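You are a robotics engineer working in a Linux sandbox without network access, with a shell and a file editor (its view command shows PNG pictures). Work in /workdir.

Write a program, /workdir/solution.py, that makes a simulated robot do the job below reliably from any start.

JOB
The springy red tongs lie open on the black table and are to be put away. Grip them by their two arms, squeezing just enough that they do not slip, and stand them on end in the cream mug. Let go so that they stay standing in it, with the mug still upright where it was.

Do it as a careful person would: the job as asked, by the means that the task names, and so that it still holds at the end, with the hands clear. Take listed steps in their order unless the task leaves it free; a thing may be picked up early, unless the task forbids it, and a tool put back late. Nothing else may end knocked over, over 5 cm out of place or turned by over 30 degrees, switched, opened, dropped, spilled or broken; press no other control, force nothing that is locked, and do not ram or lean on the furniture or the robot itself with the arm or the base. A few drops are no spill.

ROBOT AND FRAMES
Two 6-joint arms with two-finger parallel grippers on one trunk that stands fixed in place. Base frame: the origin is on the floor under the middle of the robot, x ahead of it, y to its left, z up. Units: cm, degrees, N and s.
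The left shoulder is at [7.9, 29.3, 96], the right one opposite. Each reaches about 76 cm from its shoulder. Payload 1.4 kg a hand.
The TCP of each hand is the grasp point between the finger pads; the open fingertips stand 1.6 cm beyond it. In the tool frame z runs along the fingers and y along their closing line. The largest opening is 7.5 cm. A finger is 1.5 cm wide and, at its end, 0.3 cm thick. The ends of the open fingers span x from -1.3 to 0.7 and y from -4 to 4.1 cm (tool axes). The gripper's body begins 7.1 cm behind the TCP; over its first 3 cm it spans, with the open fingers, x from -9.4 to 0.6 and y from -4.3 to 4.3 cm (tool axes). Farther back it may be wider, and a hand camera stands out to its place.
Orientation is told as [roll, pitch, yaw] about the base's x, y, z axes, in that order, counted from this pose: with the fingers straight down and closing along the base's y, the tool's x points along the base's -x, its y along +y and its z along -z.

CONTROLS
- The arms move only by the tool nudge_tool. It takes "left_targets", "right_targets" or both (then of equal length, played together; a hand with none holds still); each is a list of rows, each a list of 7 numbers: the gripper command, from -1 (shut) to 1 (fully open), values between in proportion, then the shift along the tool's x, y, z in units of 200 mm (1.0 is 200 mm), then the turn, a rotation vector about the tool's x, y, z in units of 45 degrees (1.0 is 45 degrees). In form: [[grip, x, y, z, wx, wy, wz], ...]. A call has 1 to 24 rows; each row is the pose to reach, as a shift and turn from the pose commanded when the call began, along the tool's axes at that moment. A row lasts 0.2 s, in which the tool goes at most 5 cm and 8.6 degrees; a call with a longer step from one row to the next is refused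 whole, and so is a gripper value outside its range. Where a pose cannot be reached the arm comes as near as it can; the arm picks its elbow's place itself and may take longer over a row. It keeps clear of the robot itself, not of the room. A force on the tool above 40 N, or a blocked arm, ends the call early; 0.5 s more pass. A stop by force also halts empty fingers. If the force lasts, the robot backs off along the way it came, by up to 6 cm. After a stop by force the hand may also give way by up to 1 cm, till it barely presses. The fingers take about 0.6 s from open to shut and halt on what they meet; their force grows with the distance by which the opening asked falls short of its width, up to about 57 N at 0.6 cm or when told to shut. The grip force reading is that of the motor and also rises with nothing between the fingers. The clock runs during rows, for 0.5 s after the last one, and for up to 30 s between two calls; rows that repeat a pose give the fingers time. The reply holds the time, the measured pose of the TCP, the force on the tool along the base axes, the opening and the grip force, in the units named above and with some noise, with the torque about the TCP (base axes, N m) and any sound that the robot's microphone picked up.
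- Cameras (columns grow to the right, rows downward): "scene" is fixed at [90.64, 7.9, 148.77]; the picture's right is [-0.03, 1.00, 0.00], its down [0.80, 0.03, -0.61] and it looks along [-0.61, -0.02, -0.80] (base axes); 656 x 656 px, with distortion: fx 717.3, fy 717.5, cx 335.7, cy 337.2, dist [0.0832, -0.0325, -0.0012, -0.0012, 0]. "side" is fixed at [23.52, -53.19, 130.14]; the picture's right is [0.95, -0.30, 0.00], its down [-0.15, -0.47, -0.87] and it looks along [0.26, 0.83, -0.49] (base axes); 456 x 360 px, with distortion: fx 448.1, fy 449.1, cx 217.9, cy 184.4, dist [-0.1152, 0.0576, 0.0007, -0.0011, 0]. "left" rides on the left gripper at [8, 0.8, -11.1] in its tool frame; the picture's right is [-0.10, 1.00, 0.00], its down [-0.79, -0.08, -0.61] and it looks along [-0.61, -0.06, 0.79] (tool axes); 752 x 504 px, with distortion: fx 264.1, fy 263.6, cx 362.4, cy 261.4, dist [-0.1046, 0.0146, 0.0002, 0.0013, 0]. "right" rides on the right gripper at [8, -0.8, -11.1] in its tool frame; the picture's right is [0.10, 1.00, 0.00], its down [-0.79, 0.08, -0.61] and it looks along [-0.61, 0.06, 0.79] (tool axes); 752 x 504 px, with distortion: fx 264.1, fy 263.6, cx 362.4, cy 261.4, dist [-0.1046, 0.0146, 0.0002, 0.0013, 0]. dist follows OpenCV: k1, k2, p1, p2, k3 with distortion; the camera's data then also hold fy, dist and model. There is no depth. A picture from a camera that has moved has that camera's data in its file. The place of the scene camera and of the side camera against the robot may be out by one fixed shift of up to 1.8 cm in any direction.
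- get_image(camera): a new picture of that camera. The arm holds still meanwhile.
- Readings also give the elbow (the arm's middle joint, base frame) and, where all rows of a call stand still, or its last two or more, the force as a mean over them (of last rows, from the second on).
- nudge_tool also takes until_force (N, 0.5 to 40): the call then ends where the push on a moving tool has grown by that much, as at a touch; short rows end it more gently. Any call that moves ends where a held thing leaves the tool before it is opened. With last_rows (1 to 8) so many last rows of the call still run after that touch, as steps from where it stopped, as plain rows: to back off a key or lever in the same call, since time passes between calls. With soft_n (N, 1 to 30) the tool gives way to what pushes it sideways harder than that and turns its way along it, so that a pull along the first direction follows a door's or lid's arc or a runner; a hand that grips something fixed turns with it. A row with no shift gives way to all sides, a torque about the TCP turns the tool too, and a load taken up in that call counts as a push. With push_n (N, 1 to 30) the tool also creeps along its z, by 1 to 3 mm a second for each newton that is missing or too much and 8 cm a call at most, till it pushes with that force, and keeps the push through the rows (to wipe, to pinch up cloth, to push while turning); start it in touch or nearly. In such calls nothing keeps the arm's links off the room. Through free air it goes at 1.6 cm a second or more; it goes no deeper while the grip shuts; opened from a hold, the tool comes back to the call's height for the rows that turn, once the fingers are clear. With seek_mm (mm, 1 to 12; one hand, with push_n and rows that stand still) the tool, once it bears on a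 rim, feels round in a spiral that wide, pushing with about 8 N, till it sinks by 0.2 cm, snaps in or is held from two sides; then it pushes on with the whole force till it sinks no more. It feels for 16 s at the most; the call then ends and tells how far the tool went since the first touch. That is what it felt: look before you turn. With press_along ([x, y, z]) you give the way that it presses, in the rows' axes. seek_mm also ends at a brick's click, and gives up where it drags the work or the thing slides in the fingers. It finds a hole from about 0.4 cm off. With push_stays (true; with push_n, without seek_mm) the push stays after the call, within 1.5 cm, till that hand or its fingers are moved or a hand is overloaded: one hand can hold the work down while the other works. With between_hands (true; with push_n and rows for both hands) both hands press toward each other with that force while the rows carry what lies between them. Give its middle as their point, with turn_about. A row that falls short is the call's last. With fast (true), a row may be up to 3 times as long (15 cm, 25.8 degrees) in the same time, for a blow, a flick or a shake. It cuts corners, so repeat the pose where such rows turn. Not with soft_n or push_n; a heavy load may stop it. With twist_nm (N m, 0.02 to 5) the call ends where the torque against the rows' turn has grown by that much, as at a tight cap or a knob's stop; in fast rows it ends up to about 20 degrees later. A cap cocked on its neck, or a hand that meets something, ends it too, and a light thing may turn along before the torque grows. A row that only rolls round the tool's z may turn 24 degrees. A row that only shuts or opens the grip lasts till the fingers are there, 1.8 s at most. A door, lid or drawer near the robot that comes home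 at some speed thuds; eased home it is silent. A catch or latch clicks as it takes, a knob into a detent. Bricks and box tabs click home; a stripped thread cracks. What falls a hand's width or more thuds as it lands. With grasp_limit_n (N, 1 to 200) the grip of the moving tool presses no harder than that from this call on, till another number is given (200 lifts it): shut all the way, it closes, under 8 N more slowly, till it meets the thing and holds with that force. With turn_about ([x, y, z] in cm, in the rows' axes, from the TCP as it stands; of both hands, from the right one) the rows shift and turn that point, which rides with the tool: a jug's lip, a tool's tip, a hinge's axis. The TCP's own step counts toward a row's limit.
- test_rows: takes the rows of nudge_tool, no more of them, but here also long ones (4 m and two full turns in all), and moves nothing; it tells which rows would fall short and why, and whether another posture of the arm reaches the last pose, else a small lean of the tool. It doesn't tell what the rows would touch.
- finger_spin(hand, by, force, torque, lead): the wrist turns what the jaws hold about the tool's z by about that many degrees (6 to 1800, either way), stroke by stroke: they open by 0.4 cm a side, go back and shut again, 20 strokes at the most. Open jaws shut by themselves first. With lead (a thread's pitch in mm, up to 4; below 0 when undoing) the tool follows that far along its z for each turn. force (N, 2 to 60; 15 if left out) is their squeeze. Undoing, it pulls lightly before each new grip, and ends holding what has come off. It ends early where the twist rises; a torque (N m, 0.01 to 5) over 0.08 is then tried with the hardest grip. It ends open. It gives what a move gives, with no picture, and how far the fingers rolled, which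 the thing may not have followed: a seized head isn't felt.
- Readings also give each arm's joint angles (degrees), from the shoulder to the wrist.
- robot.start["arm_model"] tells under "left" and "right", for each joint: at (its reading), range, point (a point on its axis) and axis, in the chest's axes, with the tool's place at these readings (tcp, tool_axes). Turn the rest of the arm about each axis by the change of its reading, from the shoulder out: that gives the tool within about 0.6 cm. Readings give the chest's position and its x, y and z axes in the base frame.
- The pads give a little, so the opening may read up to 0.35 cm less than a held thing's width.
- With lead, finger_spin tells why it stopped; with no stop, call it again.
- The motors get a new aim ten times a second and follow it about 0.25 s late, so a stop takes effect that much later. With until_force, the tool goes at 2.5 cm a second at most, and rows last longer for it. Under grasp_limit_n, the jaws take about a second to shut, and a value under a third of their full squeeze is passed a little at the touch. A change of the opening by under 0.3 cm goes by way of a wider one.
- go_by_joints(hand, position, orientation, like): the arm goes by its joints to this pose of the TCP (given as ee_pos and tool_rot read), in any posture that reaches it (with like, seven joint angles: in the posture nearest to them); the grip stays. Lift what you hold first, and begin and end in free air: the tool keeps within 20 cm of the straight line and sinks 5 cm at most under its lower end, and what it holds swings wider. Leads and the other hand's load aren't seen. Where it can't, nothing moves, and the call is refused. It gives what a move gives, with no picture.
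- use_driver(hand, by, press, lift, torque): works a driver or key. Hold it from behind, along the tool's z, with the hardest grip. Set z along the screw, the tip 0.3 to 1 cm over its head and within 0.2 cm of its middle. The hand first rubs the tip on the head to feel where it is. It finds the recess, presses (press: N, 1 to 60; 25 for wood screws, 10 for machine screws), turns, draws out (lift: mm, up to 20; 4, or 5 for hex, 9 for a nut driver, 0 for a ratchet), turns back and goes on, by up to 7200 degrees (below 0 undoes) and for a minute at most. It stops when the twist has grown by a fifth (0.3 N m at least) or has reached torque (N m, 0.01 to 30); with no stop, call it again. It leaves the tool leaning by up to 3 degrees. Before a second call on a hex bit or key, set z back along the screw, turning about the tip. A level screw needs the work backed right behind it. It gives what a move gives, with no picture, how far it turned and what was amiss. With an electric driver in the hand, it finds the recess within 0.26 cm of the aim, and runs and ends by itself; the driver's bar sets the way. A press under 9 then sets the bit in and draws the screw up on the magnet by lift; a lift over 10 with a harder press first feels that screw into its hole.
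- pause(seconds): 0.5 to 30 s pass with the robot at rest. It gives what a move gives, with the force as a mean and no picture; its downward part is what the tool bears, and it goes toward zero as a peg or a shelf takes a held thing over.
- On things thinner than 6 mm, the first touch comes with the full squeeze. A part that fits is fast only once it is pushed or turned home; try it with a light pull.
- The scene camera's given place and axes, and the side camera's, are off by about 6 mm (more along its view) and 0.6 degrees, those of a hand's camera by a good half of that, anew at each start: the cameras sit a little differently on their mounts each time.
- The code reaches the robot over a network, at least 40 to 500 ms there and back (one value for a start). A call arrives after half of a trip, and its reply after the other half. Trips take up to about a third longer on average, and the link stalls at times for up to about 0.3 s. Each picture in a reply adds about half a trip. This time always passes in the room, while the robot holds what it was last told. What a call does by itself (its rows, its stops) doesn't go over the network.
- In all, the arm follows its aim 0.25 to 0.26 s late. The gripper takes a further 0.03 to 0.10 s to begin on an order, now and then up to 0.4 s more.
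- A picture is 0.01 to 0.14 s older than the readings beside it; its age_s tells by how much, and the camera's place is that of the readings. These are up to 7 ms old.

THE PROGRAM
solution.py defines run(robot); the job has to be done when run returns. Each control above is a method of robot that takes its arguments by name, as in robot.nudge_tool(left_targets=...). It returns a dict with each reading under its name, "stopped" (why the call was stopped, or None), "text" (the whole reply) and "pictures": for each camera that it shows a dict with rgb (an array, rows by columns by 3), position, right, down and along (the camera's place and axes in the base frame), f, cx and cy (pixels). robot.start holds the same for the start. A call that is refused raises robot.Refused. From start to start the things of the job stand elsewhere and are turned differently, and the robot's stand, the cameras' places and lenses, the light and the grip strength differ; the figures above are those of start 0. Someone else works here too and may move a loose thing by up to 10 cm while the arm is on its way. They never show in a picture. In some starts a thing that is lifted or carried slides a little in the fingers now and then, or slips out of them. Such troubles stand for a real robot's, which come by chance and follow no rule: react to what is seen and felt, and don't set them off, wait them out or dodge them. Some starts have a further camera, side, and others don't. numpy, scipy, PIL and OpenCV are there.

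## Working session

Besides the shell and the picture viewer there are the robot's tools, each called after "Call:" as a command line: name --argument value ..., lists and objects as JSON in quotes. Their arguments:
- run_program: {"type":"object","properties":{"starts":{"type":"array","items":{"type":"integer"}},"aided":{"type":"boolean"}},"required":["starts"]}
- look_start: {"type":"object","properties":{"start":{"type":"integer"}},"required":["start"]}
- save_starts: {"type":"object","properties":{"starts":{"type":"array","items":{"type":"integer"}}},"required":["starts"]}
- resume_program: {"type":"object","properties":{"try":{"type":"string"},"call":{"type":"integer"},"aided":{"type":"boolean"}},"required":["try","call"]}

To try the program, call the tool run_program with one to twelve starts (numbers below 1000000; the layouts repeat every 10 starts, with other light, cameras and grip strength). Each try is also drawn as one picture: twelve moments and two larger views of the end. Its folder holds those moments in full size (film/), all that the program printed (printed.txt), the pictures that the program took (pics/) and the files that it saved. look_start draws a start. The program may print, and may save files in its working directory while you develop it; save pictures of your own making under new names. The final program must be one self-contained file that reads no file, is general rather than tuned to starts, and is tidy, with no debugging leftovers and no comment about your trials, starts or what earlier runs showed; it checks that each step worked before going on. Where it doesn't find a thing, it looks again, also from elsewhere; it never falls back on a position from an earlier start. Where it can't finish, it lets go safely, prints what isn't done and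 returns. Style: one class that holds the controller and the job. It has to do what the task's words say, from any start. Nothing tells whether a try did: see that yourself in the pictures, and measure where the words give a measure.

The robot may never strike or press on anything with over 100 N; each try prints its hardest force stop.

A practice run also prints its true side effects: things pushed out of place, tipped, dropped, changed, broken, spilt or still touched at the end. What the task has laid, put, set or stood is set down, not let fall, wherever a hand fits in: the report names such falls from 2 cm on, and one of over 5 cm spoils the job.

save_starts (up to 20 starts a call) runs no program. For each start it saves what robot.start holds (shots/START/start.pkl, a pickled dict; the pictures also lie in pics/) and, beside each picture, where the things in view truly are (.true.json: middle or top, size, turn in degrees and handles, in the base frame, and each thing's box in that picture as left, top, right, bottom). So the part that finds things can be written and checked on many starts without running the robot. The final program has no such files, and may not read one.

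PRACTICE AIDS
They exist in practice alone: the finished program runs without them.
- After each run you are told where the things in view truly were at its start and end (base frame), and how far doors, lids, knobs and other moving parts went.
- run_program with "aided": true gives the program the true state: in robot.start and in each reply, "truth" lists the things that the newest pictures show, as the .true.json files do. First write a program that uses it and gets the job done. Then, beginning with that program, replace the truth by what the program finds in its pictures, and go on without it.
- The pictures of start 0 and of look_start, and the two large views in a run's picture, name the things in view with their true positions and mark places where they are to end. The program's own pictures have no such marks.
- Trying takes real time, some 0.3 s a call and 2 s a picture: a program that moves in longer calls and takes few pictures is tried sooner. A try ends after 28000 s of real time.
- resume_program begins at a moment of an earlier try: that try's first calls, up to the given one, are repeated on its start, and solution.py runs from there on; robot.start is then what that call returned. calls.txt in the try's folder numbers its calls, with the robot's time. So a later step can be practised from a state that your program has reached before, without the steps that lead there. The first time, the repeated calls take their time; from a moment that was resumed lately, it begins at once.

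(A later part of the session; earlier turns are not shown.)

```bash
cd /workdir/dev && cat p3_job.py && cat p4_dev.py
```

```text
# ---------------------------------------------------------------- the job

OTHER = {"left": "right", "right": "left"}
FULL_OPENING = 7.5
ATTEMPTS = 8
# Poses of the left hand as (x, y, z, pitch, yaw); the right hand's are their mirror images.
PARK = (32, 34, 102, 15, 0)
LOOKOUTS = (38, 14, 106, 20, 0), (42, 30, 103, 15, 25), (44, 20, 97, 5, -25)


class TongsJob:
    """Drives the two arms and does the job, checking each step by camera and grip readings."""

    def __init__(self, robot):
        self.robot = robot
        self.readings = dict(robot.start)
        self.cameras = list(robot.start["pictures"])
        self.arms = {hand: make_arm(robot.start, hand) for hand in OTHER}
        self.aim = {hand: self.pose(hand) for hand in OTHER}
        self.opening = dict.fromkeys(OTHER, FULL_OPENING)
        self.squeeze = SQUEEZE
        self.tongs = self.mug = self.table = None
        self.stood = None     # pose of the tongs once they are let go in the mug
        self.held = None      # hand, and its pose in the tongs' frame, while they are gripped

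    # ------------------------------------------------------------ moving

    def pose(self, hand):
        return (np.array(self.readings[f"{hand}_ee_pos"], float),
                turn("xyz", *self.readings[f"{hand}_tool_rot"]) @ FINGERS_DOWN)

    def angles(self, hand):
        return np.array(self.readings[f"{hand}_joint angles"], float)[JOINTS]

    def play(self, hand, poses, openings=None, **options):
        """Send the hand's aim through these poses; False if the robot stopped on the way."""
        steps = list(zip(poses, [self.opening[hand]] * len(poses) if openings is None else openings))
        while steps:
            batch, steps = steps[:24], steps[24:]
            origin, axes = self.aim[hand]
            rows = np.array([[2 * opening / FULL_OPENING - 1, *((position - origin) @ axes / 20),
                              *(spin_of(axes.T @ rotation) / 45)] for (position, rotation), opening in batch])
            self.readings.update(self.robot.nudge_tool(**{f"{hand}_targets": rows.tolist()}, **options))
            self.aim[hand], self.opening[hand] = batch[-1]
            if self.readings["stopped"] or distance(self.aim[hand], self.pose(hand)) > 3.5:
                self.aim[hand] = self.pose(hand)
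                return False
        return True

    def reach(self, hand, pose, tries=3, pace=1.2):
        """Go straight to a pose, moving the aim on by what the soft joints leave the hand short of it."""
        for attempt in range(tries):
            (position, rotation), (aim, aim_rotation) = self.pose(hand), self.aim[hand]
            shift, twist = pose[0] - position, spin_of(pose[1] @ rotation.T)
            if attempt and np.linalg.norm(shift) < 0.2 and np.linalg.norm(twist) < 1:
                break
            shares = np.linspace(0, 1, int(distance(pose, (position, rotation)) / pace) + 2)[1:]
            if not self.play(hand, [(aim + share * shift, spin(share * twist) @ aim_rotation) for share in shares]):
                return False
        return True

    def travel(self, hand, pose):
        """Go to a pose by a way that is clear of the table, the mug and the other arm."""
        arm, loads = self.arms[hand], dict.fromkeys(OTHER)
        if self.held is not None:
            loads[self.held.hand] = inverse(self.held.grip)
        centres, radii = arm_balls(self.arms[OTHER[hand]], self.angles(OTHER[hand]), loads[OTHER[hand]])
        if self.stood is not None:
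            centres = np.vstack([centres, place(TONGS_BALLS[:, :3], self.stood)])
            radii = np.r_[radii, TONGS_BALLS[:, 3]]
        start, (goal, slack) = self.angles(hand), backward(arm, pose)
        if np.abs(goal - start).max() < 2:
            return True
        way = plan_route(arm, start, goal, self.mug, (centres, radii), loads[hand]) if slack > 0 else None
        if way is None:
            return False
        positions, rotations = forward(arm, way)[0]
        effort = np.r_[0, np.cumsum(distance((positions[1:], rotations[1:]), (positions[:-1], rotations[:-1])))]
        pace = 3.4 if loads[hand] is None else 2.2
        stops = np.linspace(0, effort[-1], int(effort[-1] / pace) + 2)
        rows = np.stack([np.interp(stops, effort, joint) for joint in way.T], -1)
        return self.play(hand, list(zip(*forward(arm, rows)[0])))

    def station(self, hand, spot=PARK):
        x, y, z, pitch, yaw = spot
        side = self.arms[hand].side
        return self.travel(hand, (np.array([x, side * y, z], float), turn("yz", -pitch, side * yaw) @ FINGERS_DOWN))

    # ------------------------------------------------------------ gripping

    def set_fingers(self, hand, opening):
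        if opening != self.opening[hand]:
            self.play(hand, [self.aim[hand]], [opening])

    def shut(self, hand):
        """Close the fingers lightly until they rest, and harder only while the spring doesn't yield."""
        for _ in range(8):
            before = self.readings[f"{hand}_opening"]
            self.play(hand, [self.aim[hand]] * 3, [0.0] * 3, grasp_limit_n=self.squeeze)
            opening = self.readings[f"{hand}_opening"]
            if abs(opening - before) < 0.08:
                if opening < 2.0 or self.squeeze >= MOST_SQUEEZE:
                    break
                self.squeeze += 1.0

    def holding(self):
        """Whether the fingers are as far apart as the squeezed tongs are wide."""
        return self.held is not None and 0.9 < self.readings[f"{self.held.hand}_opening"] < 2.8

    def held_tongs(self):
        """Where the held tongs should be by the readings, and the angle of their arms."""
        spread = max(0.0, self.readings[f"{self.held.hand}_opening"] - TONGS_SHUT) / 2
        return chain(self.pose(self.held.hand), inverse(self.held.grip)), np.degrees(spread / GRIP_AT)

    def let_go(self):
        """Open the fingers slowly, so that the tongs' spring doesn't fling them."""
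        hand, self.held = self.held.hand, None
        openings = np.linspace(self.readings[f"{hand}_opening"] + 0.5, READY_OPENING, 8)
        self.play(hand, [self.aim[hand]] * len(openings), openings)

    # ------------------------------------------------------------ looking

    def look(self, camera):
        picture = self.robot.get_image(camera=camera)["pictures"][camera]
        return make_view(picture, self.pose(camera)[0] if camera in OTHER else None)

    def look_round(self, but=None):
        return {camera: self.look(camera) for camera in self.cameras if camera != but}

    def find_mug(self, views):
        """Bring the mug's place up to date; False if these pictures don't show it upright."""
        mug = self.mug and measure_mug(views, self.mug.xy) or measure_mug(views)
        self.mug = mug or self.mug
        return mug is not None

    def survey(self):
        """Find the lying tongs and the mug, moving the hands and their cameras about if need be."""
        self.tongs, mug_seen = None, False
        for spot in (None, PARK, *LOOKOUTS):
            for hand in OTHER if spot else ():
                self.set_fingers(hand, FULL_OPENING)
                self.station(hand, spot)
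            views = list(self.look_round().values())
            self.table = self.table or table_survey(views)
            mug_seen |= self.find_mug(views)
            sightings = [(seen.count * (1 if view.tcp is None else 0.6), seen.pose)
                         for view in views if (seen := measure_lying_tongs(view))]
            if sightings:
                self.tongs = max(sightings, key=lambda sighting: sighting[0])[1]
            if self.tongs is not None and mug_seen:
                return True
        return False

    # ------------------------------------------------------------ the steps

    def approach(self):
        """Choose a hand and a grip, and bring that hand over the tongs where it sees them lie."""
        for _ in range(4):
            plan = (plan_pick(self.arms, self.tongs, self.mug, self.table)
                    or plan_pick(self.arms, self.tongs, self.mug, self.table, least_slack=1.5))
            if plan is None:
                return None
            hand, tool = plan.hand, chain(self.tongs, grip_pose(*plan.grip))
            self.station(OTHER[hand])
            self.set_fingers(hand, READY_OPENING)
            if not self.travel(hand, backed(tool, HOVER)):
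                return None
            views = self.look_round()
            self.find_mug(list(views.values()))
            plan.seen = measure_lying_tongs(views[hand], self.tongs)
            if plan.seen is None:
                return None
            drift, self.tongs = apart(plan.seen.pose, self.tongs), plan.seen.pose
            if drift < 3 and np.isfinite(grip_cost(self.arms[hand], self.tongs, [plan.grip], self.mug, 1.0)):
                return plan
        return None

    def pick_up(self, plan):
        """Lower the fingers round the two arms, looking on the way; squeeze, lift and check the hold."""
        hand, seen, grip = plan.hand, plan.seen, grip_pose(*plan.grip)
        for back in (3.5, 0.0):
            arrived = self.reach(hand, as_read(backed(chain(seen.pose, grip), back), seen.error))
            before, seen = seen, measure_lying_tongs(self.look(hand), seen.pose)
            if not arrived or seen is None or apart(seen.pose, before.pose) > 2:
                break
        else:
            self.shut(hand)
            self.held = SimpleNamespace(hand=hand, grip=grip_pose(*plan.grip[:2], 0))
            if self.holding():
                self.reach(hand, backed(self.pose(hand), HOVER), tries=1)
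                return self.holding() and self.check_hold()
            self.let_go()
        self.reach(hand, backed(self.pose(hand), HOVER - back), tries=1)
        return False

    def check_hold(self):
        """See with the hand's own camera how the lifted tongs sit; squeeze a little more if they slipped."""
        hand = self.held.hand
        seen = measure_raised_tongs([self.look(hand)], *self.held_tongs())
        if seen is None:
            return False
        grip = chain(inverse(seen.pose), as_true(self.pose(hand), seen.errors[0]))
        if distance(grip, self.held.grip) > 6:
            self.squeeze = min(self.squeeze + 3, MOST_SQUEEZE)
            self.shut(hand)
        self.held.grip = grip
        return True

    def lay_down(self):
        """Lay the held tongs on the table, turned so that the next grip can take them to the mug."""
        hand, grip = self.held.hand, self.held.grip
        self.find_mug(list(self.look_round().values()))
        rest = plan_rest(self.arms, hand, grip, self.mug, self.table, self.pose(hand)[0])
        if not np.isfinite(rest.cost):
            return
        tool = chain(rest.pose, grip)
        if not self.travel(hand, backed(tool, HOVER)) or not self.holding():
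            return
        self.reach(hand, backed(tool, 3.0))
        self.reach(hand, backed(tool, 0.1))
        self.let_go()
        self.reach(hand, backed(tool, HOVER), tries=1)

    def see_held(self):
        """Measure the held tongs against the mug, and learn from that how they sit in the fingers."""
        hand = self.held.hand
        if not self.find_mug(list(self.look_round(but=hand).values())):
            return None
        seen = measure_over_mug(self.mug, *self.held_tongs())
        if seen is not None:
            self.mug.xy, self.held.grip = seen.xy, chain(inverse(seen.pose), self.pose(hand))
        return seen

    def watch(self, hand, busy, seen_from):
        """Bring this hand's camera to where it sees the mug from a side not used yet."""
        pose = plan_watch(self.arms[hand], self.mug, busy, seen_from)
        if pose is not None:
            self.set_fingers(hand, FULL_OPENING)
            self.travel(hand, pose)
            seen_from.append(place(np.array([[8, 0, -11.1]]), pose)[0])

    def carry_to_mug(self):
        """Bring the held tongs, heads down, over the mug, and the other hand to watch; the plan or None."""
        hand, grip, arm = self.held.hand, self.held.grip, self.arms[self.held.hand]
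        stand = plan_stand(arm, grip, self.mug, least_slack=2.0)
        if not np.isfinite(stand.cost):
            return None
        low = chain(upright(self.mug.xy, stand.heading, stand.lean, MUG_FLOOR), grip)
        high = shifted(low, (MUG_HEIGHT + RIM_GAP - MUG_FLOOR) * UP)
        self.station(OTHER[hand])
        if not self.travel(hand, high) or not self.holding():
            return None
        centres, radii = arm_balls(arm, np.array([backward(arm, pose)[0] for pose in (low, high)]))
        stand.xy, stand.busy = self.mug.xy, (centres.reshape(-1, 3), np.tile(radii, 2))
        stand.seen_from = [np.array(self.robot.start["pictures"]["scene"]["position"], float)]
        self.watch(OTHER[hand], stand.busy, stand.seen_from)
        return stand

    def lower_into_mug(self):
        """Line the heads up with the mug and lower them to its floor, looking after every move."""
        hand, arm = self.held.hand, self.arms[self.held.hand]
        self.find_mug(list(self.look_round(but=hand).values()))
        stand, above = self.carry_to_mug(), MUG_HEIGHT + RIM_GAP / 2
        for _ in range(14):
            if stand is None or not self.holding():
                return None
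            seen = self.see_held()
            if seen is None:
                self.watch(OTHER[hand], stand.busy, stand.seen_from)
                continue
            clear = seen.height > MUG_HEIGHT + 1
            if seen.aside < 2.0 and seen.tilt < 20 and seen.height < MUG_FLOOR + 0.5:
                return seen
            if not clear and seen.aside > 2.6:
                self.reach(hand, shifted(self.pose(hand), (above - seen.height) * UP), tries=2)
                continue
            if clear and np.linalg.norm(seen.xy - stand.xy) > 3:
                stand = self.carry_to_mug()
                continue
            aim = plan_stand(arm, self.held.grip, self.mug, 1.0, stand.heading)
            if not np.isfinite(aim.cost):
                return None
            if clear:
                height = 3.0 if seen.aside < 1.0 and seen.tilt < abs(aim.lean) + 6 else above
            else:
                height = MUG_FLOOR + 0.1
            self.reach(hand, chain(upright(seen.xy, aim.heading, aim.lean, height), self.held.grip))
        return None

    def release_in_mug(self, seen):
        """Let go, draw the hand away, and see whether the tongs stay standing in the upright mug."""
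        hand = self.held.hand
        self.let_go()
        self.set_fingers(hand, FULL_OPENING)
        self.reach(hand, withdrawn(self.pose(hand)), tries=1, pace=0.8)
        self.stood = seen.pose
        self.station(hand)
        if not self.find_mug(list(self.look_round().values())):
            return False
        after = measure_over_mug(self.mug, seen.pose, TONGS_OPEN)
        self.station(OTHER[hand])
        return after is not None and after.aside < 3.5 and after.height < 3 and after.tilt < 35

    def run(self):
        for _ in range(ATTEMPTS):
            if not self.survey():
                break
            plan = self.approach()
            if plan is None or not self.pick_up(plan):
                pass
            elif plan.direct and (seen := self.lower_into_mug()):
                if self.release_in_mug(seen):
                    print("Done: the tongs stand in the mug.")
                    return
            elif self.holding():
                self.lay_down()
            if self.held is not None:
                hand = self.held.hand
                self.held = None
                self.set_fingers(hand, FULL_OPENING)
        print("Not done.")


def run(robot):
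    TongsJob(robot).run()


# ---- development hooks
np.set_printoptions(precision=2, suppress=True, linewidth=200)
import time as _time
NO_SIDE = False
_J = [None]
def _truth():
    T = _J[0].truth
    if not T: return None, None
    t = [x for x in T if x['name'] == 'tongs']; m = [x for x in T if x['name'] == 'mug']
    return (t[0] if t else None), (m[0] if m else None)
def _tt():
    t, m = _truth(); s = ''
    if t: s += f" | T h{t['handles'][0]} yaw {t['yaw']} tilt {t['tilt']} z{t['foot_top_z']}"
    if m:
        y = np.radians(m['yaw']); mc = np.array(m['centre'][:2]) - 1.85 * np.array([np.cos(y), np.sin(y)]); s += f" M {mc} tilt {m['tilt']}"
        if t: s += f" rel {np.array(t['handles'][0][:2]) - mc}"
    return s
_mo, _ml, _pp, _pr, _mr = measure_over_mug, measure_lying_tongs, plan_pick, plan_route, measure_raised_tongs
_print = print
def print(*a):
    with open('log.txt', 'a') as f: _print(*a, file=f)
    if str(a[0]).startswith(('Done', 'Not')): _print(*a, _J[0].notes)
def measure_over_mug(mug, guess, opening):
    r = _mo(mug, guess, opening)
    if r is None: print('   over: none', len(mug.views), _tt()); return r
    h = place(np.array([[7.1, 0, 0]]), r.pose)[0]
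    print(f'   over #{_J[0].n}: sh {r.shares} ht {r.height:.2f} aside {r.aside:.2f} tilt {r.tilt:.1f} rel {h[:2] - r.xy} hz {h[2]:.2f}', _tt())
    return r
def measure_raised_tongs(views, guess, opening, beside=(), errors=None):
    r = _mr(views, guess, opening, beside, errors)
    if r is None: print(f'   raised #{_J[0].n}: none', _tt()); _J[0].notes.append('unseen'); return r
    if not beside:
        g = chain(inverse(r.pose), as_true(_J[0].pose(_J[0].held.hand), r.errors[0])); g0 = _J[0].held.grip
        print(f'   inhand #{_J[0].n}: sh {r.shares} shift {g[0] - g0[0]} turn {spin_of(g[1] @ g0[1].T)}', _tt())
    ims = []
    for cam in map(corrected, views, r.errors):
        xy = np.vstack([outline(cam, p, pose)[1] for p, pose in [(tongs_parts(opening), r.pose)] + [(MUG_PARTS, o) for o in r.others]])
        c = (xy.max(0) + xy.min(0)) / 2; sc = 300 * 0.8 / np.ptp(xy, axis=0).max()
        im = cv2.warpAffine(cam.rgb[:, :, ::-1].copy(), np.array([[sc, 0, 150 - sc * c[0]], [0, sc, 150 - sc * c[1]]]), (300, 300), flags=cv2.INTER_CUBIC)
        for p in (xy - c) * sc + 150: cv2.circle(im, tuple(int(v) for v in p.round()), 0, (0, 255, 0), -1)
        ims.append(im)
    cv2.imwrite(f'over_{_J[0].n:03d}.png', np.hstack(ims))
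    return r
def measure_lying_tongs(view, near=None):
    r = _ml(view, near)
    if near is not None:
        if r is None: print(f'   lying #{_J[0].n}: none', _tt())
        else: print(f'   lying #{_J[0].n}: h {place(np.array([[7.1, 0, 0]]), r.pose)[0]} yaw {spin_of(r.pose[1])[2]:.1f} sh {r.share:.2f} {r.count} err {r.error}', _tt())
    return r
def plan_pick(*a, **k):
    r = _pp(*a, **k); print('   plan', None if r is None else (r.hand, r.grip.tolist(), r.direct, round(float(r.cost), 1))); return r
def plan_route(*a, **k):
    r = _pr(*a, **k)
    if r is None: _J[0].notes.append('noroute'); print('   NO ROUTE', a[1], a[2])
    return r
_mv = make_view
def make_view(picture, tcp=None):
    v = _mv(picture, tcp); v.rgb = np.asarray(picture['rgb']); return v
class _Robot:
    def __init__(s, r): s.r = r; s.start = r.start; s.Refused = r.Refused
    def nudge_tool(s, **k):
        _J[0].n += 1; r = s.r.nudge_tool(**k)
        if r['stopped']: _J[0].notes.append('stop'); print(f'   STOP #{_J[0].n}', r['stopped'], [r[h + '_opening'] for h in OTHER])
        return r
    def get_image(s, **k):
        _J[0].n += 1; r = s.r.get_image(**k)
        if r.get('truth'):
            new = {x['name'] for x in r['truth']}; _J[0].truth = list(r['truth']) + [x for x in _J[0].truth or [] if x['name'] not in new]
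        return r
_play = TongsJob.play
def play(self, hand, poses, openings=None, **options):
    r = _play(self, hand, poses, openings, **options)
    d = self.aim[hand][0] - self.pose(hand)[0]; a = spin_of(self.aim[hand][1] @ self.pose(hand)[1].T)
    if options: print('      shut', self.squeeze, self.readings['time_s'], self.readings[hand + '_opening'], self.readings[hand + '_grip_force'], self.readings[hand + '_contact_force'], self.pose(hand)[0])
    if not r or np.linalg.norm(d) > 2.5 or np.linalg.norm(a) > 6: self.notes.append('short'); print(f'   SHORT #{self.n}', len(poses), d, a, self.angles(hand), self.readings['text'][:300])
    return r
TongsJob.play = play
def _wrap(name):
    f = getattr(TongsJob, name)
    def g(self, *a, **k):
        r = f(self, *a, **k); R = self.readings
        print(f"{name} #{self.n} t{R['time_s']:.0f} ->", r if r is None or isinstance(r, (bool, np.bool_)) else 'ok', 'op', [R[h + '_opening'] for h in OTHER], 'gf', [R[h + '_grip_force'] for h in OTHER])
        if name != 'shut' and (name == 'lay_down' or not r): self.notes.append(name)
        return r
    setattr(TongsJob, name, g)
for _n in ('survey', 'approach', 'shut', 'pick_up', 'lay_down', 'carry_to_mug', 'lower_into_mug', 'release_in_mug'): _wrap(_n)
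def run(robot):
    job = TongsJob(_Robot(robot)); _J[0] = job; job.n = 0; job.notes = []; job.truth = robot.start.get('truth')
    if NO_SIDE and 'side' in job.cameras: job.cameras.remove('side')
    job.run()
```

```bash
cd /workdir/dev && cat f3.py && cat util.py && cat lg.sh && cat ed.py && cat ov.py && ls ../runs
```

```text
exec(open('f2.py').read().split("if __name__")[0])
from scipy.optimize import minimize
Z=np.arange(1.0,-5.1,-0.5)
outer=np.c_[np.full(len(Z),0.6),np.interp(-Z,[-1,0,1,2,3,4,5],[.25,.45,.65,1.1,1.55,1.95,2.1]),Z]
front=np.c_[np.full(len(Z),0.6),0*Z,Z][2:]
Zb=Z[1:9]; back=np.c_[np.interp(-Zb,[-1,3],[-1.5,-4.4]),0*Zb,Zb]
lines=[outer,front,back]
def pts(v,lines):
    P=[];N=[]
    for sg in(-1,1):
        for l in lines:
            q=(l+[0,v.o,0])*[1,sg,1]; P.append(q); t=np.gradient(project(v,place(q,v.tool)),axis=0); N.append(t[:,::-1]*[1,-1]/np.linalg.norm(t,axis=1,keepdims=True))
    return np.vstack(P),np.vstack(N)
def resp(v,P,N,sh):
    px=project(v,place(P-sh[...,None,:],v.tool))
    return np.sqrt(np.minimum(np.linalg.norm(sample(v.L,px+1.3*N)-sample(v.L,px-1.3*N),axis=-1),0.5))
G=grid(*[np.arange(-1.5,1.51,0.125)]*3); F=grid(*[np.arange(-.12,.121,0.03)]*3)
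for it in range(4):
    S=[];sc=[]
    for v in D:
        P,N=pts(v,lines); r=resp(v,P,N,G).mean(1)-0.01*(G**2).sum(1); g=G[r.argmax()]+F; r=resp(v,P,N,g).mean(1); S.append(g[r.argmax()]); sc.append(r.max())
    S=np.array(S); m=np.median(S,0) if it<2 else S.mean(0); print(it,'mean',m,'sd',S.std(0),np.mean(sc)); S-=m*[1,0,1]
    for li,(l,ax,rng) in enumerate(zip(lines,(1,0,0),(0.35,0.5,1.0))):
        offs=np.linspace(-rng,rng,29); tot=np.zeros((len(offs),len(l)))
        for k,o in enumerate(offs):
            l2=l.copy(); l2[:,ax]+=o
            for v,sh in zip(D,S):
                P,N=pts(v,[l2]); tot[k]+=resp(v,P,N,sh).reshape(2,-1).sum(0)
        l[:,ax]+=offs[tot.argmax(0)]; l[:,ax]=np.polyval(np.polyfit(l[:,2],l[:,ax],5 if li==0 else 1),l[:,2])
        if it==3: print(l[:,ax],(tot.max(0)/80))
for v,sh,s in zip(D,S,sc): print(v.name,sh,round(s,2),end=' | ')
def mm(v,sh):
    m=maps(v,sh); return m if v.hand=='right' else np.hstack([m[:,600:],m[:,:600]])
show([np.mean([mm(v,sh) for v,sh in zip(D,S)],0)*0.9])
import json,pickle,glob,time,sys
exec(open('p0_head.py').read()+open('p1_see.py').read()+open('p2_plan.py').read())
np.set_printoptions(precision=2,suppress=True,linewidth=200)
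def load(f):
    d=json.load(open(f+'.json')); d['rgb']=cv2.imread(f+'.png')[:,:,::-1].copy(); return d
def tcp_of(pic,hand):
    sg=1 if hand=='left' else -1
    A=np.array([[-0.10*sg,1,0],[-0.79,-0.08*sg,-0.61],[-0.61,-0.06*sg,0.79]]).T
    R=np.array([pic['right'],pic['down'],pic['along']]).T@np.linalg.inv(A)
    return np.array(pic['position'])-R@[8,0.8*sg,-11.1]
def V(f):
    p=load(f); h=f.split('_')[-1]; v=make_view(p,tcp_of(p,h) if h in('left','right') else None); v.rgb=p['rgb']; return v
def truth(i):
    T=sum([json.load(open(f))['things'] for f in glob.glob(f'../shots/{i}/pics/*.true.json')],[])
    t=[x for x in T if x['name']=='tongs'][0]; m=[x for x in T if x['name']=='mug'][0]
    y=np.radians(m['yaw']); mc=np.array(m['centre'][:2])-1.85*np.array([np.cos(y),np.sin(y)])
    y=np.radians(t['yaw']); hg=np.array(t['handles'][0][:2])-7.1*np.array([np.cos(y),np.sin(y)])
    return hg,t['yaw'],mc,m['yaw']
def crop(v,items,size=320,label=''):
    xy=np.vstack([outline(v,p,pose)[1] for p,pose in items])
    c=(xy.max(0)+xy.min(0))/2; sc=size*0.75/np.ptp(xy,axis=0).max()
    im=cv2.warpAffine(v.rgb[:,:,::-1],np.array([[sc,0,size/2-sc*c[0]],[0,sc,size/2-sc*c[1]]]),(size,size),flags=cv2.INTER_CUBIC).copy()
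    for p in (xy-c)*sc+size/2: cv2.circle(im,tuple(p.round().astype(int)),1,(0,255,0),-1)
    cv2.putText(im,label,(2,14),0,0.45,(0,255,255),1)
    return im
def sheet(ims,cols,f='a.png'):
    ims=ims+[ims[0]*0]*(-len(ims)%cols); cv2.imwrite(f,np.vstack([np.hstack(ims[k:k+cols]) for k in range(0,len(ims),cols)]))
#!/bin/bash
# lg.sh run [first last]
sed -e 's/ M \[.*tilt [0-9]* rel/ rel/' -e 's/  */ /g' /workdir/runs/$1*/log.txt | cut -c1-${W:-190} | sed -n "${2:-1},${3:-400}p"
def sub(f,a,b):
    s=open(f).read(); assert s.count(a)==1,(f,a,s.count(a)); open(f,'w').write(s.replace(a,b))
def between(f,a,b,new):
    s=open(f).read(); i=s.index(a); j=s.index(b,i) if b else len(s); open(f,'w').write(s[:i]+new+s[j:])
import sys,glob,cv2,numpy as np
fs=sum([sorted(glob.glob(f'../runs/{r}*/**/over_*.png',recursive=True)) for r in sys.argv[1:]],[])
ims=[]
for f in fs:
    im=cv2.imread(f); im=np.hstack([im,np.zeros((300,1200-im.shape[1],3),np.uint8)])[:, :900 if len(fs)>4 else 1200].copy()
    cv2.putText(im,f.split('runs/')[1],(2,14),0,0.45,(0,255,255),1); ims.append(im)
if len(ims)>4:
    ims+=[ims[0]*0]*(len(ims)%2); ims=[np.hstack(ims[k:k+2]) for k in range(0,len(ims),2)]
cv2.imwrite('a.png',np.vstack(ims))
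002_start8
003_start8
004_start7
004_start8
005_start0
006_start0
007_start1
007_start2
007_start3
007_start4
007_start5
008_start10
008_start11
008_start12
008_start4
008_start6
008_start7
008_start8
008_start9
009_start10
009_start7
```

```bash
cd /workdir/dev && cat f2.py && cat f1.py | head -50 && ls ../runs/008_start7 ../runs/008_start7/* | head -80 && cat ../shots/0/pics/*scene.true.json
```

```text
exec(open('util.py').read())
import os
D=[]
for i in range(20):
    s=pickle.load(open(f'../shots/{i}/start.pkl','rb'))
    for h in('left','right'):
        p=s['pictures'][h]; tool=np.array(s[h+'_ee_pos']),turn('xyz',*s[h+'_tool_rot'])@FINGERS_DOWN
        v=make_view(p,tool[0]); v.rgb=p['rgb']; v.tool=tool; v.o=s[h+'_opening']/2; v.name=f'{i}{h}'; v.hand=h
        L=np.log(cv2.GaussianBlur(p['rgb'].astype(np.float32),(0,0),0.9)+15); v.L=L
        v.G=np.sqrt(np.sqrt((cv2.Sobel(L,-1,1,0)**2+cv2.Sobel(L,-1,0,1)**2).sum(2))); D.append(v)
def maps(v,sh):
    out=[]
    for sg in(-1,1):
        g=grid(np.arange(3,-8,-0.025),np.arange(2,-7,-0.025)); P=np.c_[g[:,1],np.full(len(g),sg*v.o),g[:,0]]
        out.append(sample(v.G,project(v,place(P-sh,v.tool))).reshape(440,360))
        g=grid(np.arange(3,-8,-0.025),np.arange(-1,5,0.025)); P=np.c_[np.full(len(g),0.6),sg*(v.o+g[:,1]),g[:,0]]
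        out.append(sample(v.G,project(v,place(P-sh,v.tool))).reshape(440,240))
    return np.hstack(out)
def show(ms):
    im=cv2.cvtColor(np.clip(np.vstack(ms)*255,0,255).astype(np.uint8),cv2.COLOR_GRAY2BGR)
    im[::40,::4]=(0,255,255); im[::4,::40]=(0,255,255); cv2.imwrite('a.png',cv2.resize(im,None,fx=1.3,fy=1.3))
if __name__=='__main__':
    N={v.name:v for v in D}
    show([maps(N['5right'],np.zeros(3)),np.mean([maps(v,np.zeros(3)) for v in D],0)*1.5])
exec(open('util.py').read())
ims=[]
for i in map(int,sys.argv[1:]):
    s=pickle.load(open(f'../shots/{i}/start.pkl','rb'))
    for h in('left','right'):
        p=s['pictures'][h]; tool=np.array(s[h+'_ee_pos']),turn('xyz',*s[h+'_tool_rot'])@FINGERS_DOWN
        v=make_view(p,tool[0]); o=s[h+'_opening']/2
        pts=np.array([[0.7,sg*(o+d),z] for sg in(-1,1) for d,z in((0,1.6),(0.3,1.6),(0,-1),(0,-3),(0,-5))])
        px=project(v,place(pts,tool)); c=project(v,tool[0][None])[0]
        im=(255*(p['rgb'][:,:,::-1]/255.)**0.6).astype(np.uint8); sc=1.2
        im=cv2.warpAffine(im,np.array([[sc,0,240-sc*c[0]],[0,sc,70-sc*c[1]]]),(480,230),flags=cv2.INTER_CUBIC).copy()
        for q in (px-c)*sc+[240,70]: cv2.circle(im,tuple(q.round().astype(int)),1,(0,255,0),-1)
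        cv2.putText(im,f'{i}{h}',(2,14),0,0.45,(0,255,255),1); ims.append(im)
sheet(ims,4)
../runs/008_start7/calls.txt
../runs/008_start7/film.png
../runs/008_start7/log.txt
../runs/008_start7/printed.txt
../runs/008_start7/solution.py

../runs/008_start7:
calls.txt
film
film.png
log.txt
pics
printed.txt
solution.py

../runs/008_start7/film:
00_0s.png
01_16s.png
02_27s.png
03_43s.png
04_53s.png
05_68s.png
06_78s.png
07_96s.png
08_104s.png
09_122s.png
10_133s.png
11_142s.png

../runs/008_start7/pics:
000_left.json
000_left.png
000_right.json
000_right.png
000_scene.json
000_scene.png
000_side.json
000_side.png
001_scene.json
001_scene.png
002_right.json
002_right.png
003_left.json
003_left.png
004_side.json
004_side.png
009_scene.json
009_scene.png
010_right.json
010_right.png
011_left.json
011_left.png
012_side.json
012_side.png
014_left.json
014_left.png
017_scene.json
017_scene.png
018_right.json
018_right.png
019_left.json
019_left.png
020_side.json
020_side.png
022_scene.json
022_scene.png
023_right.json
023_right.png
024_left.json
024_left.png
025_side.json
025_side.png
030_left.json
030_left.png
034_left.json
034_left.png
037_scene.json
037_scene.png
038_right.json
038_right.png
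{"time_s": 0.0, "things": [{"name": "tongs", "centre": [45.7, 6.9, 77.5], "size": [20.4, 3.8, 3.0], "yaw": 53.0, "tilt": 0, "foot_top_z": [76.0, 79.0], "handles": [[45.2, 4.4, 77.5]], "box": [256, 345, 418, 435]}, {"name": "used mug", "top": [65.8, 4.1, 76.7], "size": [5.1, 5.1], "yaw": -97.0}, {"name": "mug", "centre": [65.6, 2.3, 80.7], "size": [11.6, 7.8, 9.5], "yaw": -97.0, "tilt": 0, "foot_top_z": [76.0, 85.5], "handles": [[64.9, -3.0, 81.5]], "box": [219, 491, 343, 608]}, {"name": "leaf crumb", "centre": [71.5, 22.0, 76.1], "size": [0.7, 0.4, 0.1], "yaw": 30.0, "tilt": 0, "foot_top_z": [76.0, 76.1], "box": [486, 634, 492, 642]}, {"name": "stalk end", "centre": [70.2, 29.8, 76.1], "size": [2.4, 0.9, 0.2], "yaw": 60.0, "tilt": 0, "foot_top_z": [76.0, 76.2], "box": [557, 623, 586, 638]}]}
```

View /workdir/start0/pics/000_scene.png

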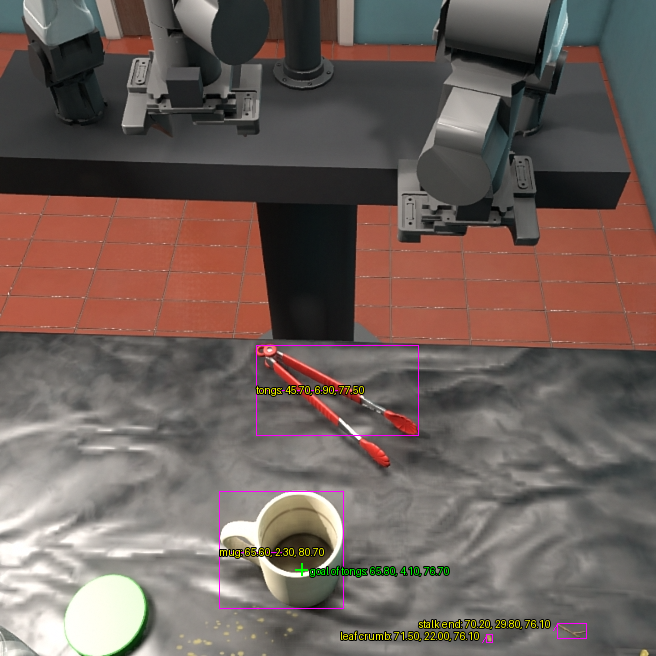

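View /workdir/start0/pics/000_left.png

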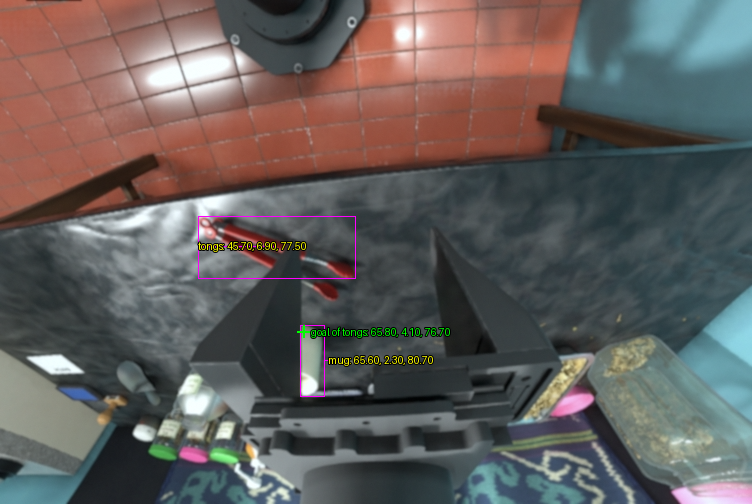

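```bash
cd /workdir/dev && head -30 ../runs/008_start7/calls.txt | cut -c1-200; cat ../runs/008_start7/pics/011_left.json; echo; W=230 ./lg.sh 009_start7 1 40; W=230 ./lg.sh 008_start11
```

```text
1 0.1 s get_image
2 0.6 s get_image
3 1.1 s get_image
4 1.5 s get_image
5 5.7 s nudge_tool
6 6.9 s nudge_tool
7 8.8 s nudge_tool
8 9.0 s get_image
9 9.5 s get_image
10 9.9 s get_image
11 10.3 s get_image
12 13.0 s nudge_tool
13 13.3 s get_image
14 15.9 s nudge_tool
15 16.1 s get_image
16 16.5 s get_image
17 16.9 s get_image
18 17.3 s get_image
19 20.8 s nudge_tool
20 21.0 s get_image
21 21.4 s get_image
22 21.8 s get_image
23 22.2 s get_image
24 24.9 s nudge_tool
25 25.8 s nudge_tool
26 26.8 s nudge_tool
27 27.0 s get_image
28 28.9 s nudge_tool
29 30.1 s nudge_tool
30 31.3 s nudge_tool
{"position": [38.51, 13.38, 101.37], "right": [-0.2793, 0.9559, -0.0906], "down": [0.7838, 0.2815, 0.5535], "along": [0.5546, 0.0836, -0.8279], "f": 264.1, "cx": 362.4, "cy": 261.4, "fy": 263.6, "dist": [-0.1046, 0.0146, 0.0002, 0.0013, 0], "model": "radial", "age_s": 0.014}
[24.76 55.72 40.86 83.42 90. 18.76]
hold 6.1 [0. 0. 0. 0. 0. 0.] [ 0.12 -0.88 0.77 -0.55 0.23 0.22] [-0.09 0.06 -0.12 0.03 -0.03 0.02]
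hold 7.4 [0. 0. 0. 0. 0. 0.] [ 0.07 -1.11 1.12 -0.89 0.2 0.27] [-0.03 0.29 -0.47 0.27 0. -0.03]
all 8.9 [4. 4. 4. 4. 4. 4.] [3.69 3.16 3.73 3.95 3.73 3.67] [-0.05 0.02 -0.08 0.02 -0.03 -0.03]
all 10.3 [4. 4. 4. 4. 4. 4.] [3.68 3.16 4.15 3.84 3.71 3.65] [-0.05 0.12 -0.21 0.13 -0.01 -0.01]
all 11.6 [4. 4. 4. 4. 4. 4.] [3.78 3.06 4.29 3.81 3.69 3.74] [ 0.06 0.22 -0.35 0.17 0.01 -0. ]
all 13.0 [3.5 3.5 3.5 3.5 3.5 3.5] [3.62 3.48 3.69 3.6 3.53 3.7 ] [ 0.01 -0. -0.15 -0.02 -0.03 -0.06]
all 14.3 [3. 3. 3. 3. 3. 3.] [3.12 3.22 3.36 2.71 3.24 3.26] [ 0.02 0.06 -0.22 0.16 0.06 -0.02]
all 15.6 [2.5 2.5 2.5 2.5 2.5 2.5] [2.62 3.02 1.63 3.28 2.68 2.71] [ 0.01 0.16 -0.18 0.09 0.02 0.03]
all 16.9 [2. 2. 2. 2. 2. 2.] [2.24 2.76 1.93 2.54 2.34 2.44] [-0. 0.12 -0.29 0.13 0.06 -0.1 ]
all 18.2 [1.5 1.5 1.5 1.5 1.5 1.5] [1.75 2.14 0.99 1.97 1.91 2.01] [-0.01 0.04 -0.05 0. -0.01 -0.07]
all 19.5 [1. 1. 1. 1. 1. 1.] [1.14 1.42 1.54 0.78 1.18 1.51] [ 0. 0.16 -0.3 0.2 0.02 -0.07]
all 20.9 [0.5 0.5 0.5 0.5 0.5 0.5] [ 0.78 1.18 -0.54 1.18 0.95 0.78] [-0.04 0.2 -0.32 0.2 -0.05 0.06]
all 22.2 [0. 0. 0. 0. 0. 0.] [ 0.15 0.85 -0.76 0.46 0.34 0.45] [-0.02 0.23 -0.49 0.22 -0.04 -0.02]
all 23.5 [-0.5 -0.5 -0.5 -0.5 -0.5 -0.5] [-0.25 0.31 -0.8 -0.18 -0.1 -0.35] [-0.01 0.17 -0.36 0.15 -0. -0.01]
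all 24.8 [-1. -1. -1. -1. -1. -1.] [-0.58 -0.04 -1.13 -0.79 -0.51 -0.48] [ 0.01 0.22 -0.53 0.27 0.01 0.02]
all 26.2 [-1. -1. -1. -1. -1. -1.] [-0.77 -0.02 -1.37 -0.67 -0.48 -0.58] [ 0.01 0.2 -0.39 0.24 -0.02 -0.08]
all 27.5 [-1. -1. -1. -1. -1. -1.] [-0.79 0.16 -1.72 -0.4 -0.52 -0.6 ] [-0.07 0.02 -0.04 -0.02 0.02 -0.06]
all 29.1 [-4. -4. -4. -4. -4. -4.] [-3.95 -4.16 -2.32 -4.82 -3.61 -3.96] [-0.01 0.24 -0.54 0.3 0.01 -0.01]
all 30.5 [-4. -4. -4. -4. -4. -4.] [-3.93 -3.93 -3.52 -4.26 -3.6 -3.96] [-0.03 0.01 -0.13 0.03 0. -0.01]
all 31.8 [-3.5 -3.5 -3.5 -3.5 -3.5 -3.5] [-3.63 -3.99 -2.92 -4.02 -3.65 -3.61] [-0.04 0.17 -0.33 0.2 0.05 0.05]
all 33.1 [-3. -3. -3. -3. -3. -3.] [-3.13 -3.69 -2.08 -3.43 -3.25 -3.26] [-0.03 0.17 -0.38 0.21 0.05 -0. ]
all 34.4 [-2.5 -2.5 -2.5 -2.5 -2.5 -2.5] [-2.8 -3.23 -2.29 -2.64 -3.05 -2.7 ] [-0.06 0.21 -0.37 0.22 -0.05 -0.06]
all 35.7 [-2. -2. -2. -2. -2. -2.] [-2.27 -2.71 -0.88 -2.66 -2.41 -2.13] [ 0.01 0.29 -0.47 0.23 0.01 -0.04]
all 37.1 [-1.5 -1.5 -1.5 -1.5 -1.5 -1.5] [-1.68 -2.42 -0.44 -2.18 -1.81 -1.82] [ 0.01 0.2 -0.31 0.15 -0.09 -0.05]
all 38.4 [-1. -1. -1. -1. -1. -1.] [-1.17 -1.48 -1.08 -1.09 -1.25 -1.09] [ 0.01 0.06 -0.18 0.07 -0.05 -0.07]
all 39.8 [-0.5 -0.5 -0.5 -0.5 -0.5 -0.5] [-0.66 -0.85 -0.43 -0.33 -0.74 -0.87] [ 0. 0.33 -0.73 0.4 -0.06 0. ]
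all 41.1 [0. 0. 0. 0. 0. 0.] [-0.13 -0.17 0.18 -0.24 -0.35 -0.03] [-0.03 0.05 -0.14 0.01 0.05 -0.03]
all 42.4 [0. 0. 0. 0. 0. 0.] [-0.11 -0.29 0.39 -0.42 -0.31 -0.01] [-0.05 0.17 -0.34 0.19 0.01 -0.05]
all 43.8 [0. 0. 0. 0. 0. 0.] [-0.12 -0.34 0.47 -0.44 -0.31 -0.02] [-0.04 0.22 -0.42 0.22 0.01 -0.04]
j0 45.1 [3. 0. 0. 0. 0. 0.] [ 2.79 -0.11 1.09 -0.51 -0.16 0.09] [-0.05 -0.01 0.05 -0.01 -0.04 0.05]
j0 46.4 [0. 0. 0. 0. 0. 0.] [ 0.25 -0.33 1.02 -0.63 -0.13 -0.05] [-0.01 0.11 -0.27 0.2 -0.07 -0.01]
j1 47.7 [0. 3. 0. 0. 0. 0.] [ 0.23 2.14 1.02 -0.47 -0.18 0.11] [ 0. -0.06 0.03 0.04 0.08 0.02]
j1 49.0 [0. 0. 0. 0. 0. 0.] [ 0.14 1. -0.26 0.36 -0.17 0.03] [ 0. 0.28 -0.5 0.31 0.07 0.01]
j2 50.4 [0. 0. 3. 0. 0. 0.] [ 0.27 0.45 3.79 -0.44 -0.03 0.14] [-0.04 0.13 -0.24 0.12 -0.07 -0.1 ]
j2 51.8 [0. 0. 0. 0. 0. 0.] [ 0.16 0.01 0.72 -0.22 -0.07 0.06] [-0.02 0.07 -0.17 0.09 -0.03 -0.02]
j3 53.3 [0. 0. 0. 3. 0. 0.] [ 0.08 0.04 0.38 2.81 -0.15 0.06] [-0.05 0.04 -0.24 0.07 0.05 -0.02]
j3 54.6 [0. 0. 0. 0. 0. 0.] [ 0.19 0.09 -0.19 0.31 0.03 0.09] [-0.05 0.08 -0.17 0.06 -0.03 -0.05]
j4 55.9 [0. 0. 0. 0. 3. 0.] [ 0.29 -0.01 0.24 0. 2.56 0.11] [-0.05 0.19 -0.3 0.17 0.04 -0.07]
j4 57.2 [0. 0. 0. 0. 0. 0.] [ 0.16 -0.26 0.04 -0.03 0.19 0.06] [-0.03 0.34 -0.69 0.41 0.01 -0.03]
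survey #4 t0 -> True op [7.51, 7.48] gf [0.0, 0.1]
 plan ('left', [1, -25, 0], False, 5.2)
 lying #11: h [60.92 12.42 77.5 ] yaw 172.1 sh 0.94 137 err [-0.02 0. -0.53 1.03 0.36 0.1 ] | T h[60.7, 12.4, 77.5] yaw 173.0 tilt 0 z[76.0, 79.0] rel [ 1.11 18.35]
approach #11 t8 -> ok op [5.41, 7.48] gf [0.1, 0.2]
 lying #15: h [61.05 12.5 77.5 ] yaw 172.1 sh 0.92 131 err [-0. -0. -0.39 1.08 0.5 -0. ] | T h[60.7, 12.4, 77.5] yaw 173.0 tilt 0 z[76.0, 79.0] rel [ 1.11 18.35]
 lying #19: h [61.15 12.39 77.5 ] yaw 172.2 sh 0.85 117 err [ 0.01 -0. -0.39 0.02 0.85 -0.01] | T h[60.7, 12.4, 77.5] yaw 173.0 tilt 0 z[76.0, 79.0] rel [ 1.11 18.35]
 shut 9.0 20.6 1.81 5.0 [-3.5, 1.6, -0.3] [59.08 12.89 78.07]
 shut 9.0 22.3 1.54 5.9 [-4.3, 0.2, 0.4] [59.08 12.89 78.07]
 shut 9.0 23.5 1.54 5.8 [-3.8, 0.4, 0.0] [59.09 12.89 78.07]
shut #22 t24 -> None op [1.54, 7.48] gf [5.8, 0.1]
 inhand #24: sh [0.64] shift [ 0.74 -0.15 1.59] turn [ 7.59 -11.15 -0.79] | T h[56.2, 14.9, 86.0] yaw 166.0 tilt 1 z[84.4, 87.6] rel [-3.39 20.85]
 shut 12.0 27.6 1.3 14.2 [2.7, -1.8, -2.3] [54.23 14.07 86.56]
 shut 12.0 28.8 1.3 14.3 [3.3, -0.6, -2.0] [54.23 14.07 86.57]
shut #26 t29 -> None op [1.3, 7.48] gf [14.3, 0.0]
pick_up #26 t29 -> True op [1.3, 7.48] gf [14.3, 0.0]
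lay_down #38 t45 -> None op [5.37, 7.48] gf [0.0, 0.2]
survey #42 t45 -> True op [5.37, 7.48] gf [0.0, 0.2]
 plan ('left', [1, 10, 0], True, 1.2)
 lying #47: h [43.98 16.42 77.5 ] yaw -122.4 sh 0.96 143 err [-0.01 -0.01 -0.11 1.48 0.96 0.06] | T h[44.2, 15.8, 77.5] yaw -121.0 tilt 0 z[76.0, 79.0] rel [-15.39 21.75]
approach #47 t49 -> ok op [5.37, 7.48] gf [0.1, 0.1]
 lying #51: h [43.95 16.05 77.5 ] yaw -122.7 sh 0.97 147 err [0. 0.01 0.07 1.81 1.66 0.02] | T h[44.2, 15.8, 77.5] yaw -121.0 tilt 0 z[76.0, 79.0] rel [-15.39 21.75]
 lying #54: h [44.02 15.93 77.5 ] yaw -122.6 sh 0.90 131 err [-0. 0. 0.1 1.22 1.45 -0.01] | T h[44.2, 15.8, 77.5] yaw -121.0 tilt 0 z[76.0, 79.0] rel [-15.39 21.75]
 shut 12.0 60.7 1.3 11.6 [-3.3, 1.3, 1.8] [42.99 14.56 78. ]
 shut 12.0 61.9 1.3 11.5 [-2.7, 0.0, 1.1] [42.99 14.56 78. ]
shut #56 t62 -> None op [1.3, 7.48] gf [11.5, 0.1]
 inhand #58: sh [0.69] shift [0.6 0.01 3.39] turn [ 1.42 -4.49 0.07] | T h[43.5, 18.3, 86.8] yaw -129.0 tilt 1 z[85.2, 88.4] rel [-16.09 24.25]
pick_up #58 t64 -> True op [1.3, 7.48] gf [11.7, 0.0]
carry_to_mug #64 t76 -> ok op [1.3, 7.48] gf [12.0, 0.0]
 raised #67: none | T h[55.6, -3.2, 102.0] yaw 100.0 tilt 84 z[89.1, 110.1] rel [-3.99 2.75]
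 over: none 3 | T h[55.6, -3.2, 102.0] yaw 100.0 tilt 84 z[89.1, 110.1] rel [-3.99 2.75]
 over #71: sh [0.57 0.8 0.29] ht 13.24 aside 6.24 tilt 6.4 rel [-4.47 1.84] hz 101.76 | T h[55.6, -3.2, 101.9] yaw 101.0 tilt 84 z[89.1, 110.0] rel [-3.99 2.75]
 over #76: sh [0.34 0.52 0.38] ht 12.56 aside 0.45 tilt 1.5 rel [0.3 0.05] hz 101.16 | T h[59.9, -5.0, 101.3] yaw 70.0 tilt 91 z[88.5, 109.3] rel [0.31 0.95]
 raised #81: none | T h[59.4, -4.9, 91.8] yaw 78.0 tilt 92 z[79.0, 99.8] rel [-0.19 1.05]
 over: none 3 | T h[59.4, -4.9, 91.8] yaw 78.0 tilt 92 z[79.0, 99.8] rel [-0.19 1.05]
 over #85: sh [0.27 0.47 0.3 ] ht 3.34 aside 0.73 tilt 3.5 rel [0.1 0.11] hz 91.92 | T h[59.4, -4.9, 91.8] yaw 78.0 tilt 92 z[79.0, 99.8] rel [-0.19 1.05]
 over #91: sh [0.31 0.53 0.32] ht 0.93 aside 0.59 tilt 1.1 rel [-0.31 -0.43] hz 89.53 | T h[59.3, -5.4, 89.5] yaw 85.0 tilt 90 z[76.6, 97.4] rel [-0.29 0.55]
lower_into_mug #91 t106 -> ok op [1.3, 7.48] gf [11.7, 0.1]
 over #99: sh [0.43 0.62 0.56 0.42] ht 0.61 aside 0.19 tilt 0.5 rel [ 0.13 -0.04] hz 89.21 | T h[59.5, -6.0, 89.2] yaw 17.0 tilt 90 z[76.7, 97.1] rel [-0.09 -0.05]
release_in_mug #100 t126 -> True op [7.5, 7.48] gf [0.1, 0.0]
Done: the tongs stand in the mug.
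```

```bash
cd /workdir/dev && python3 ov.py 008_start11 && ls ../runs/008_start11 ../runs/008_start11/pics | grep -v json | tr '\n' ' '
```

```text
../runs/008_start11: calls.txt film film.png log.txt over_024.png over_058.png over_071.png over_076.png over_085.png over_091.png over_099.png pics printed.txt solution.py  ../runs/008_start11/pics: 000_left.png 000_right.png 000_scene.png 000_side.png 001_scene.png 002_right.png 003_left.png 004_side.png 009_scene.png 010_right.png 011_left.png 012_side.png 016_left.png 021_left.png 028_left.png 031_scene.png 032_right.png 033_left.png 034_side.png 045_scene.png 046_right.png 047_left.png 048_side.png 050_scene.png 051_right.png 052_left.png 053_side.png 057_left.png 061_left.png 066_left.png 067_scene.png 068_right.png 069_side.png 074_scene.png 075_right.png 076_side.png 079_scene.png 080_right.png 081_side.png 084_scene.png 085_right.png 086_side.png 090_scene.png 091_right.png 092_side.png 095_scene.png 096_right.png 097_side.png 102_scene.png 103_right.png 104_side.png 111_scene.png 112_right.png 113_left.png 114_side.png 
```

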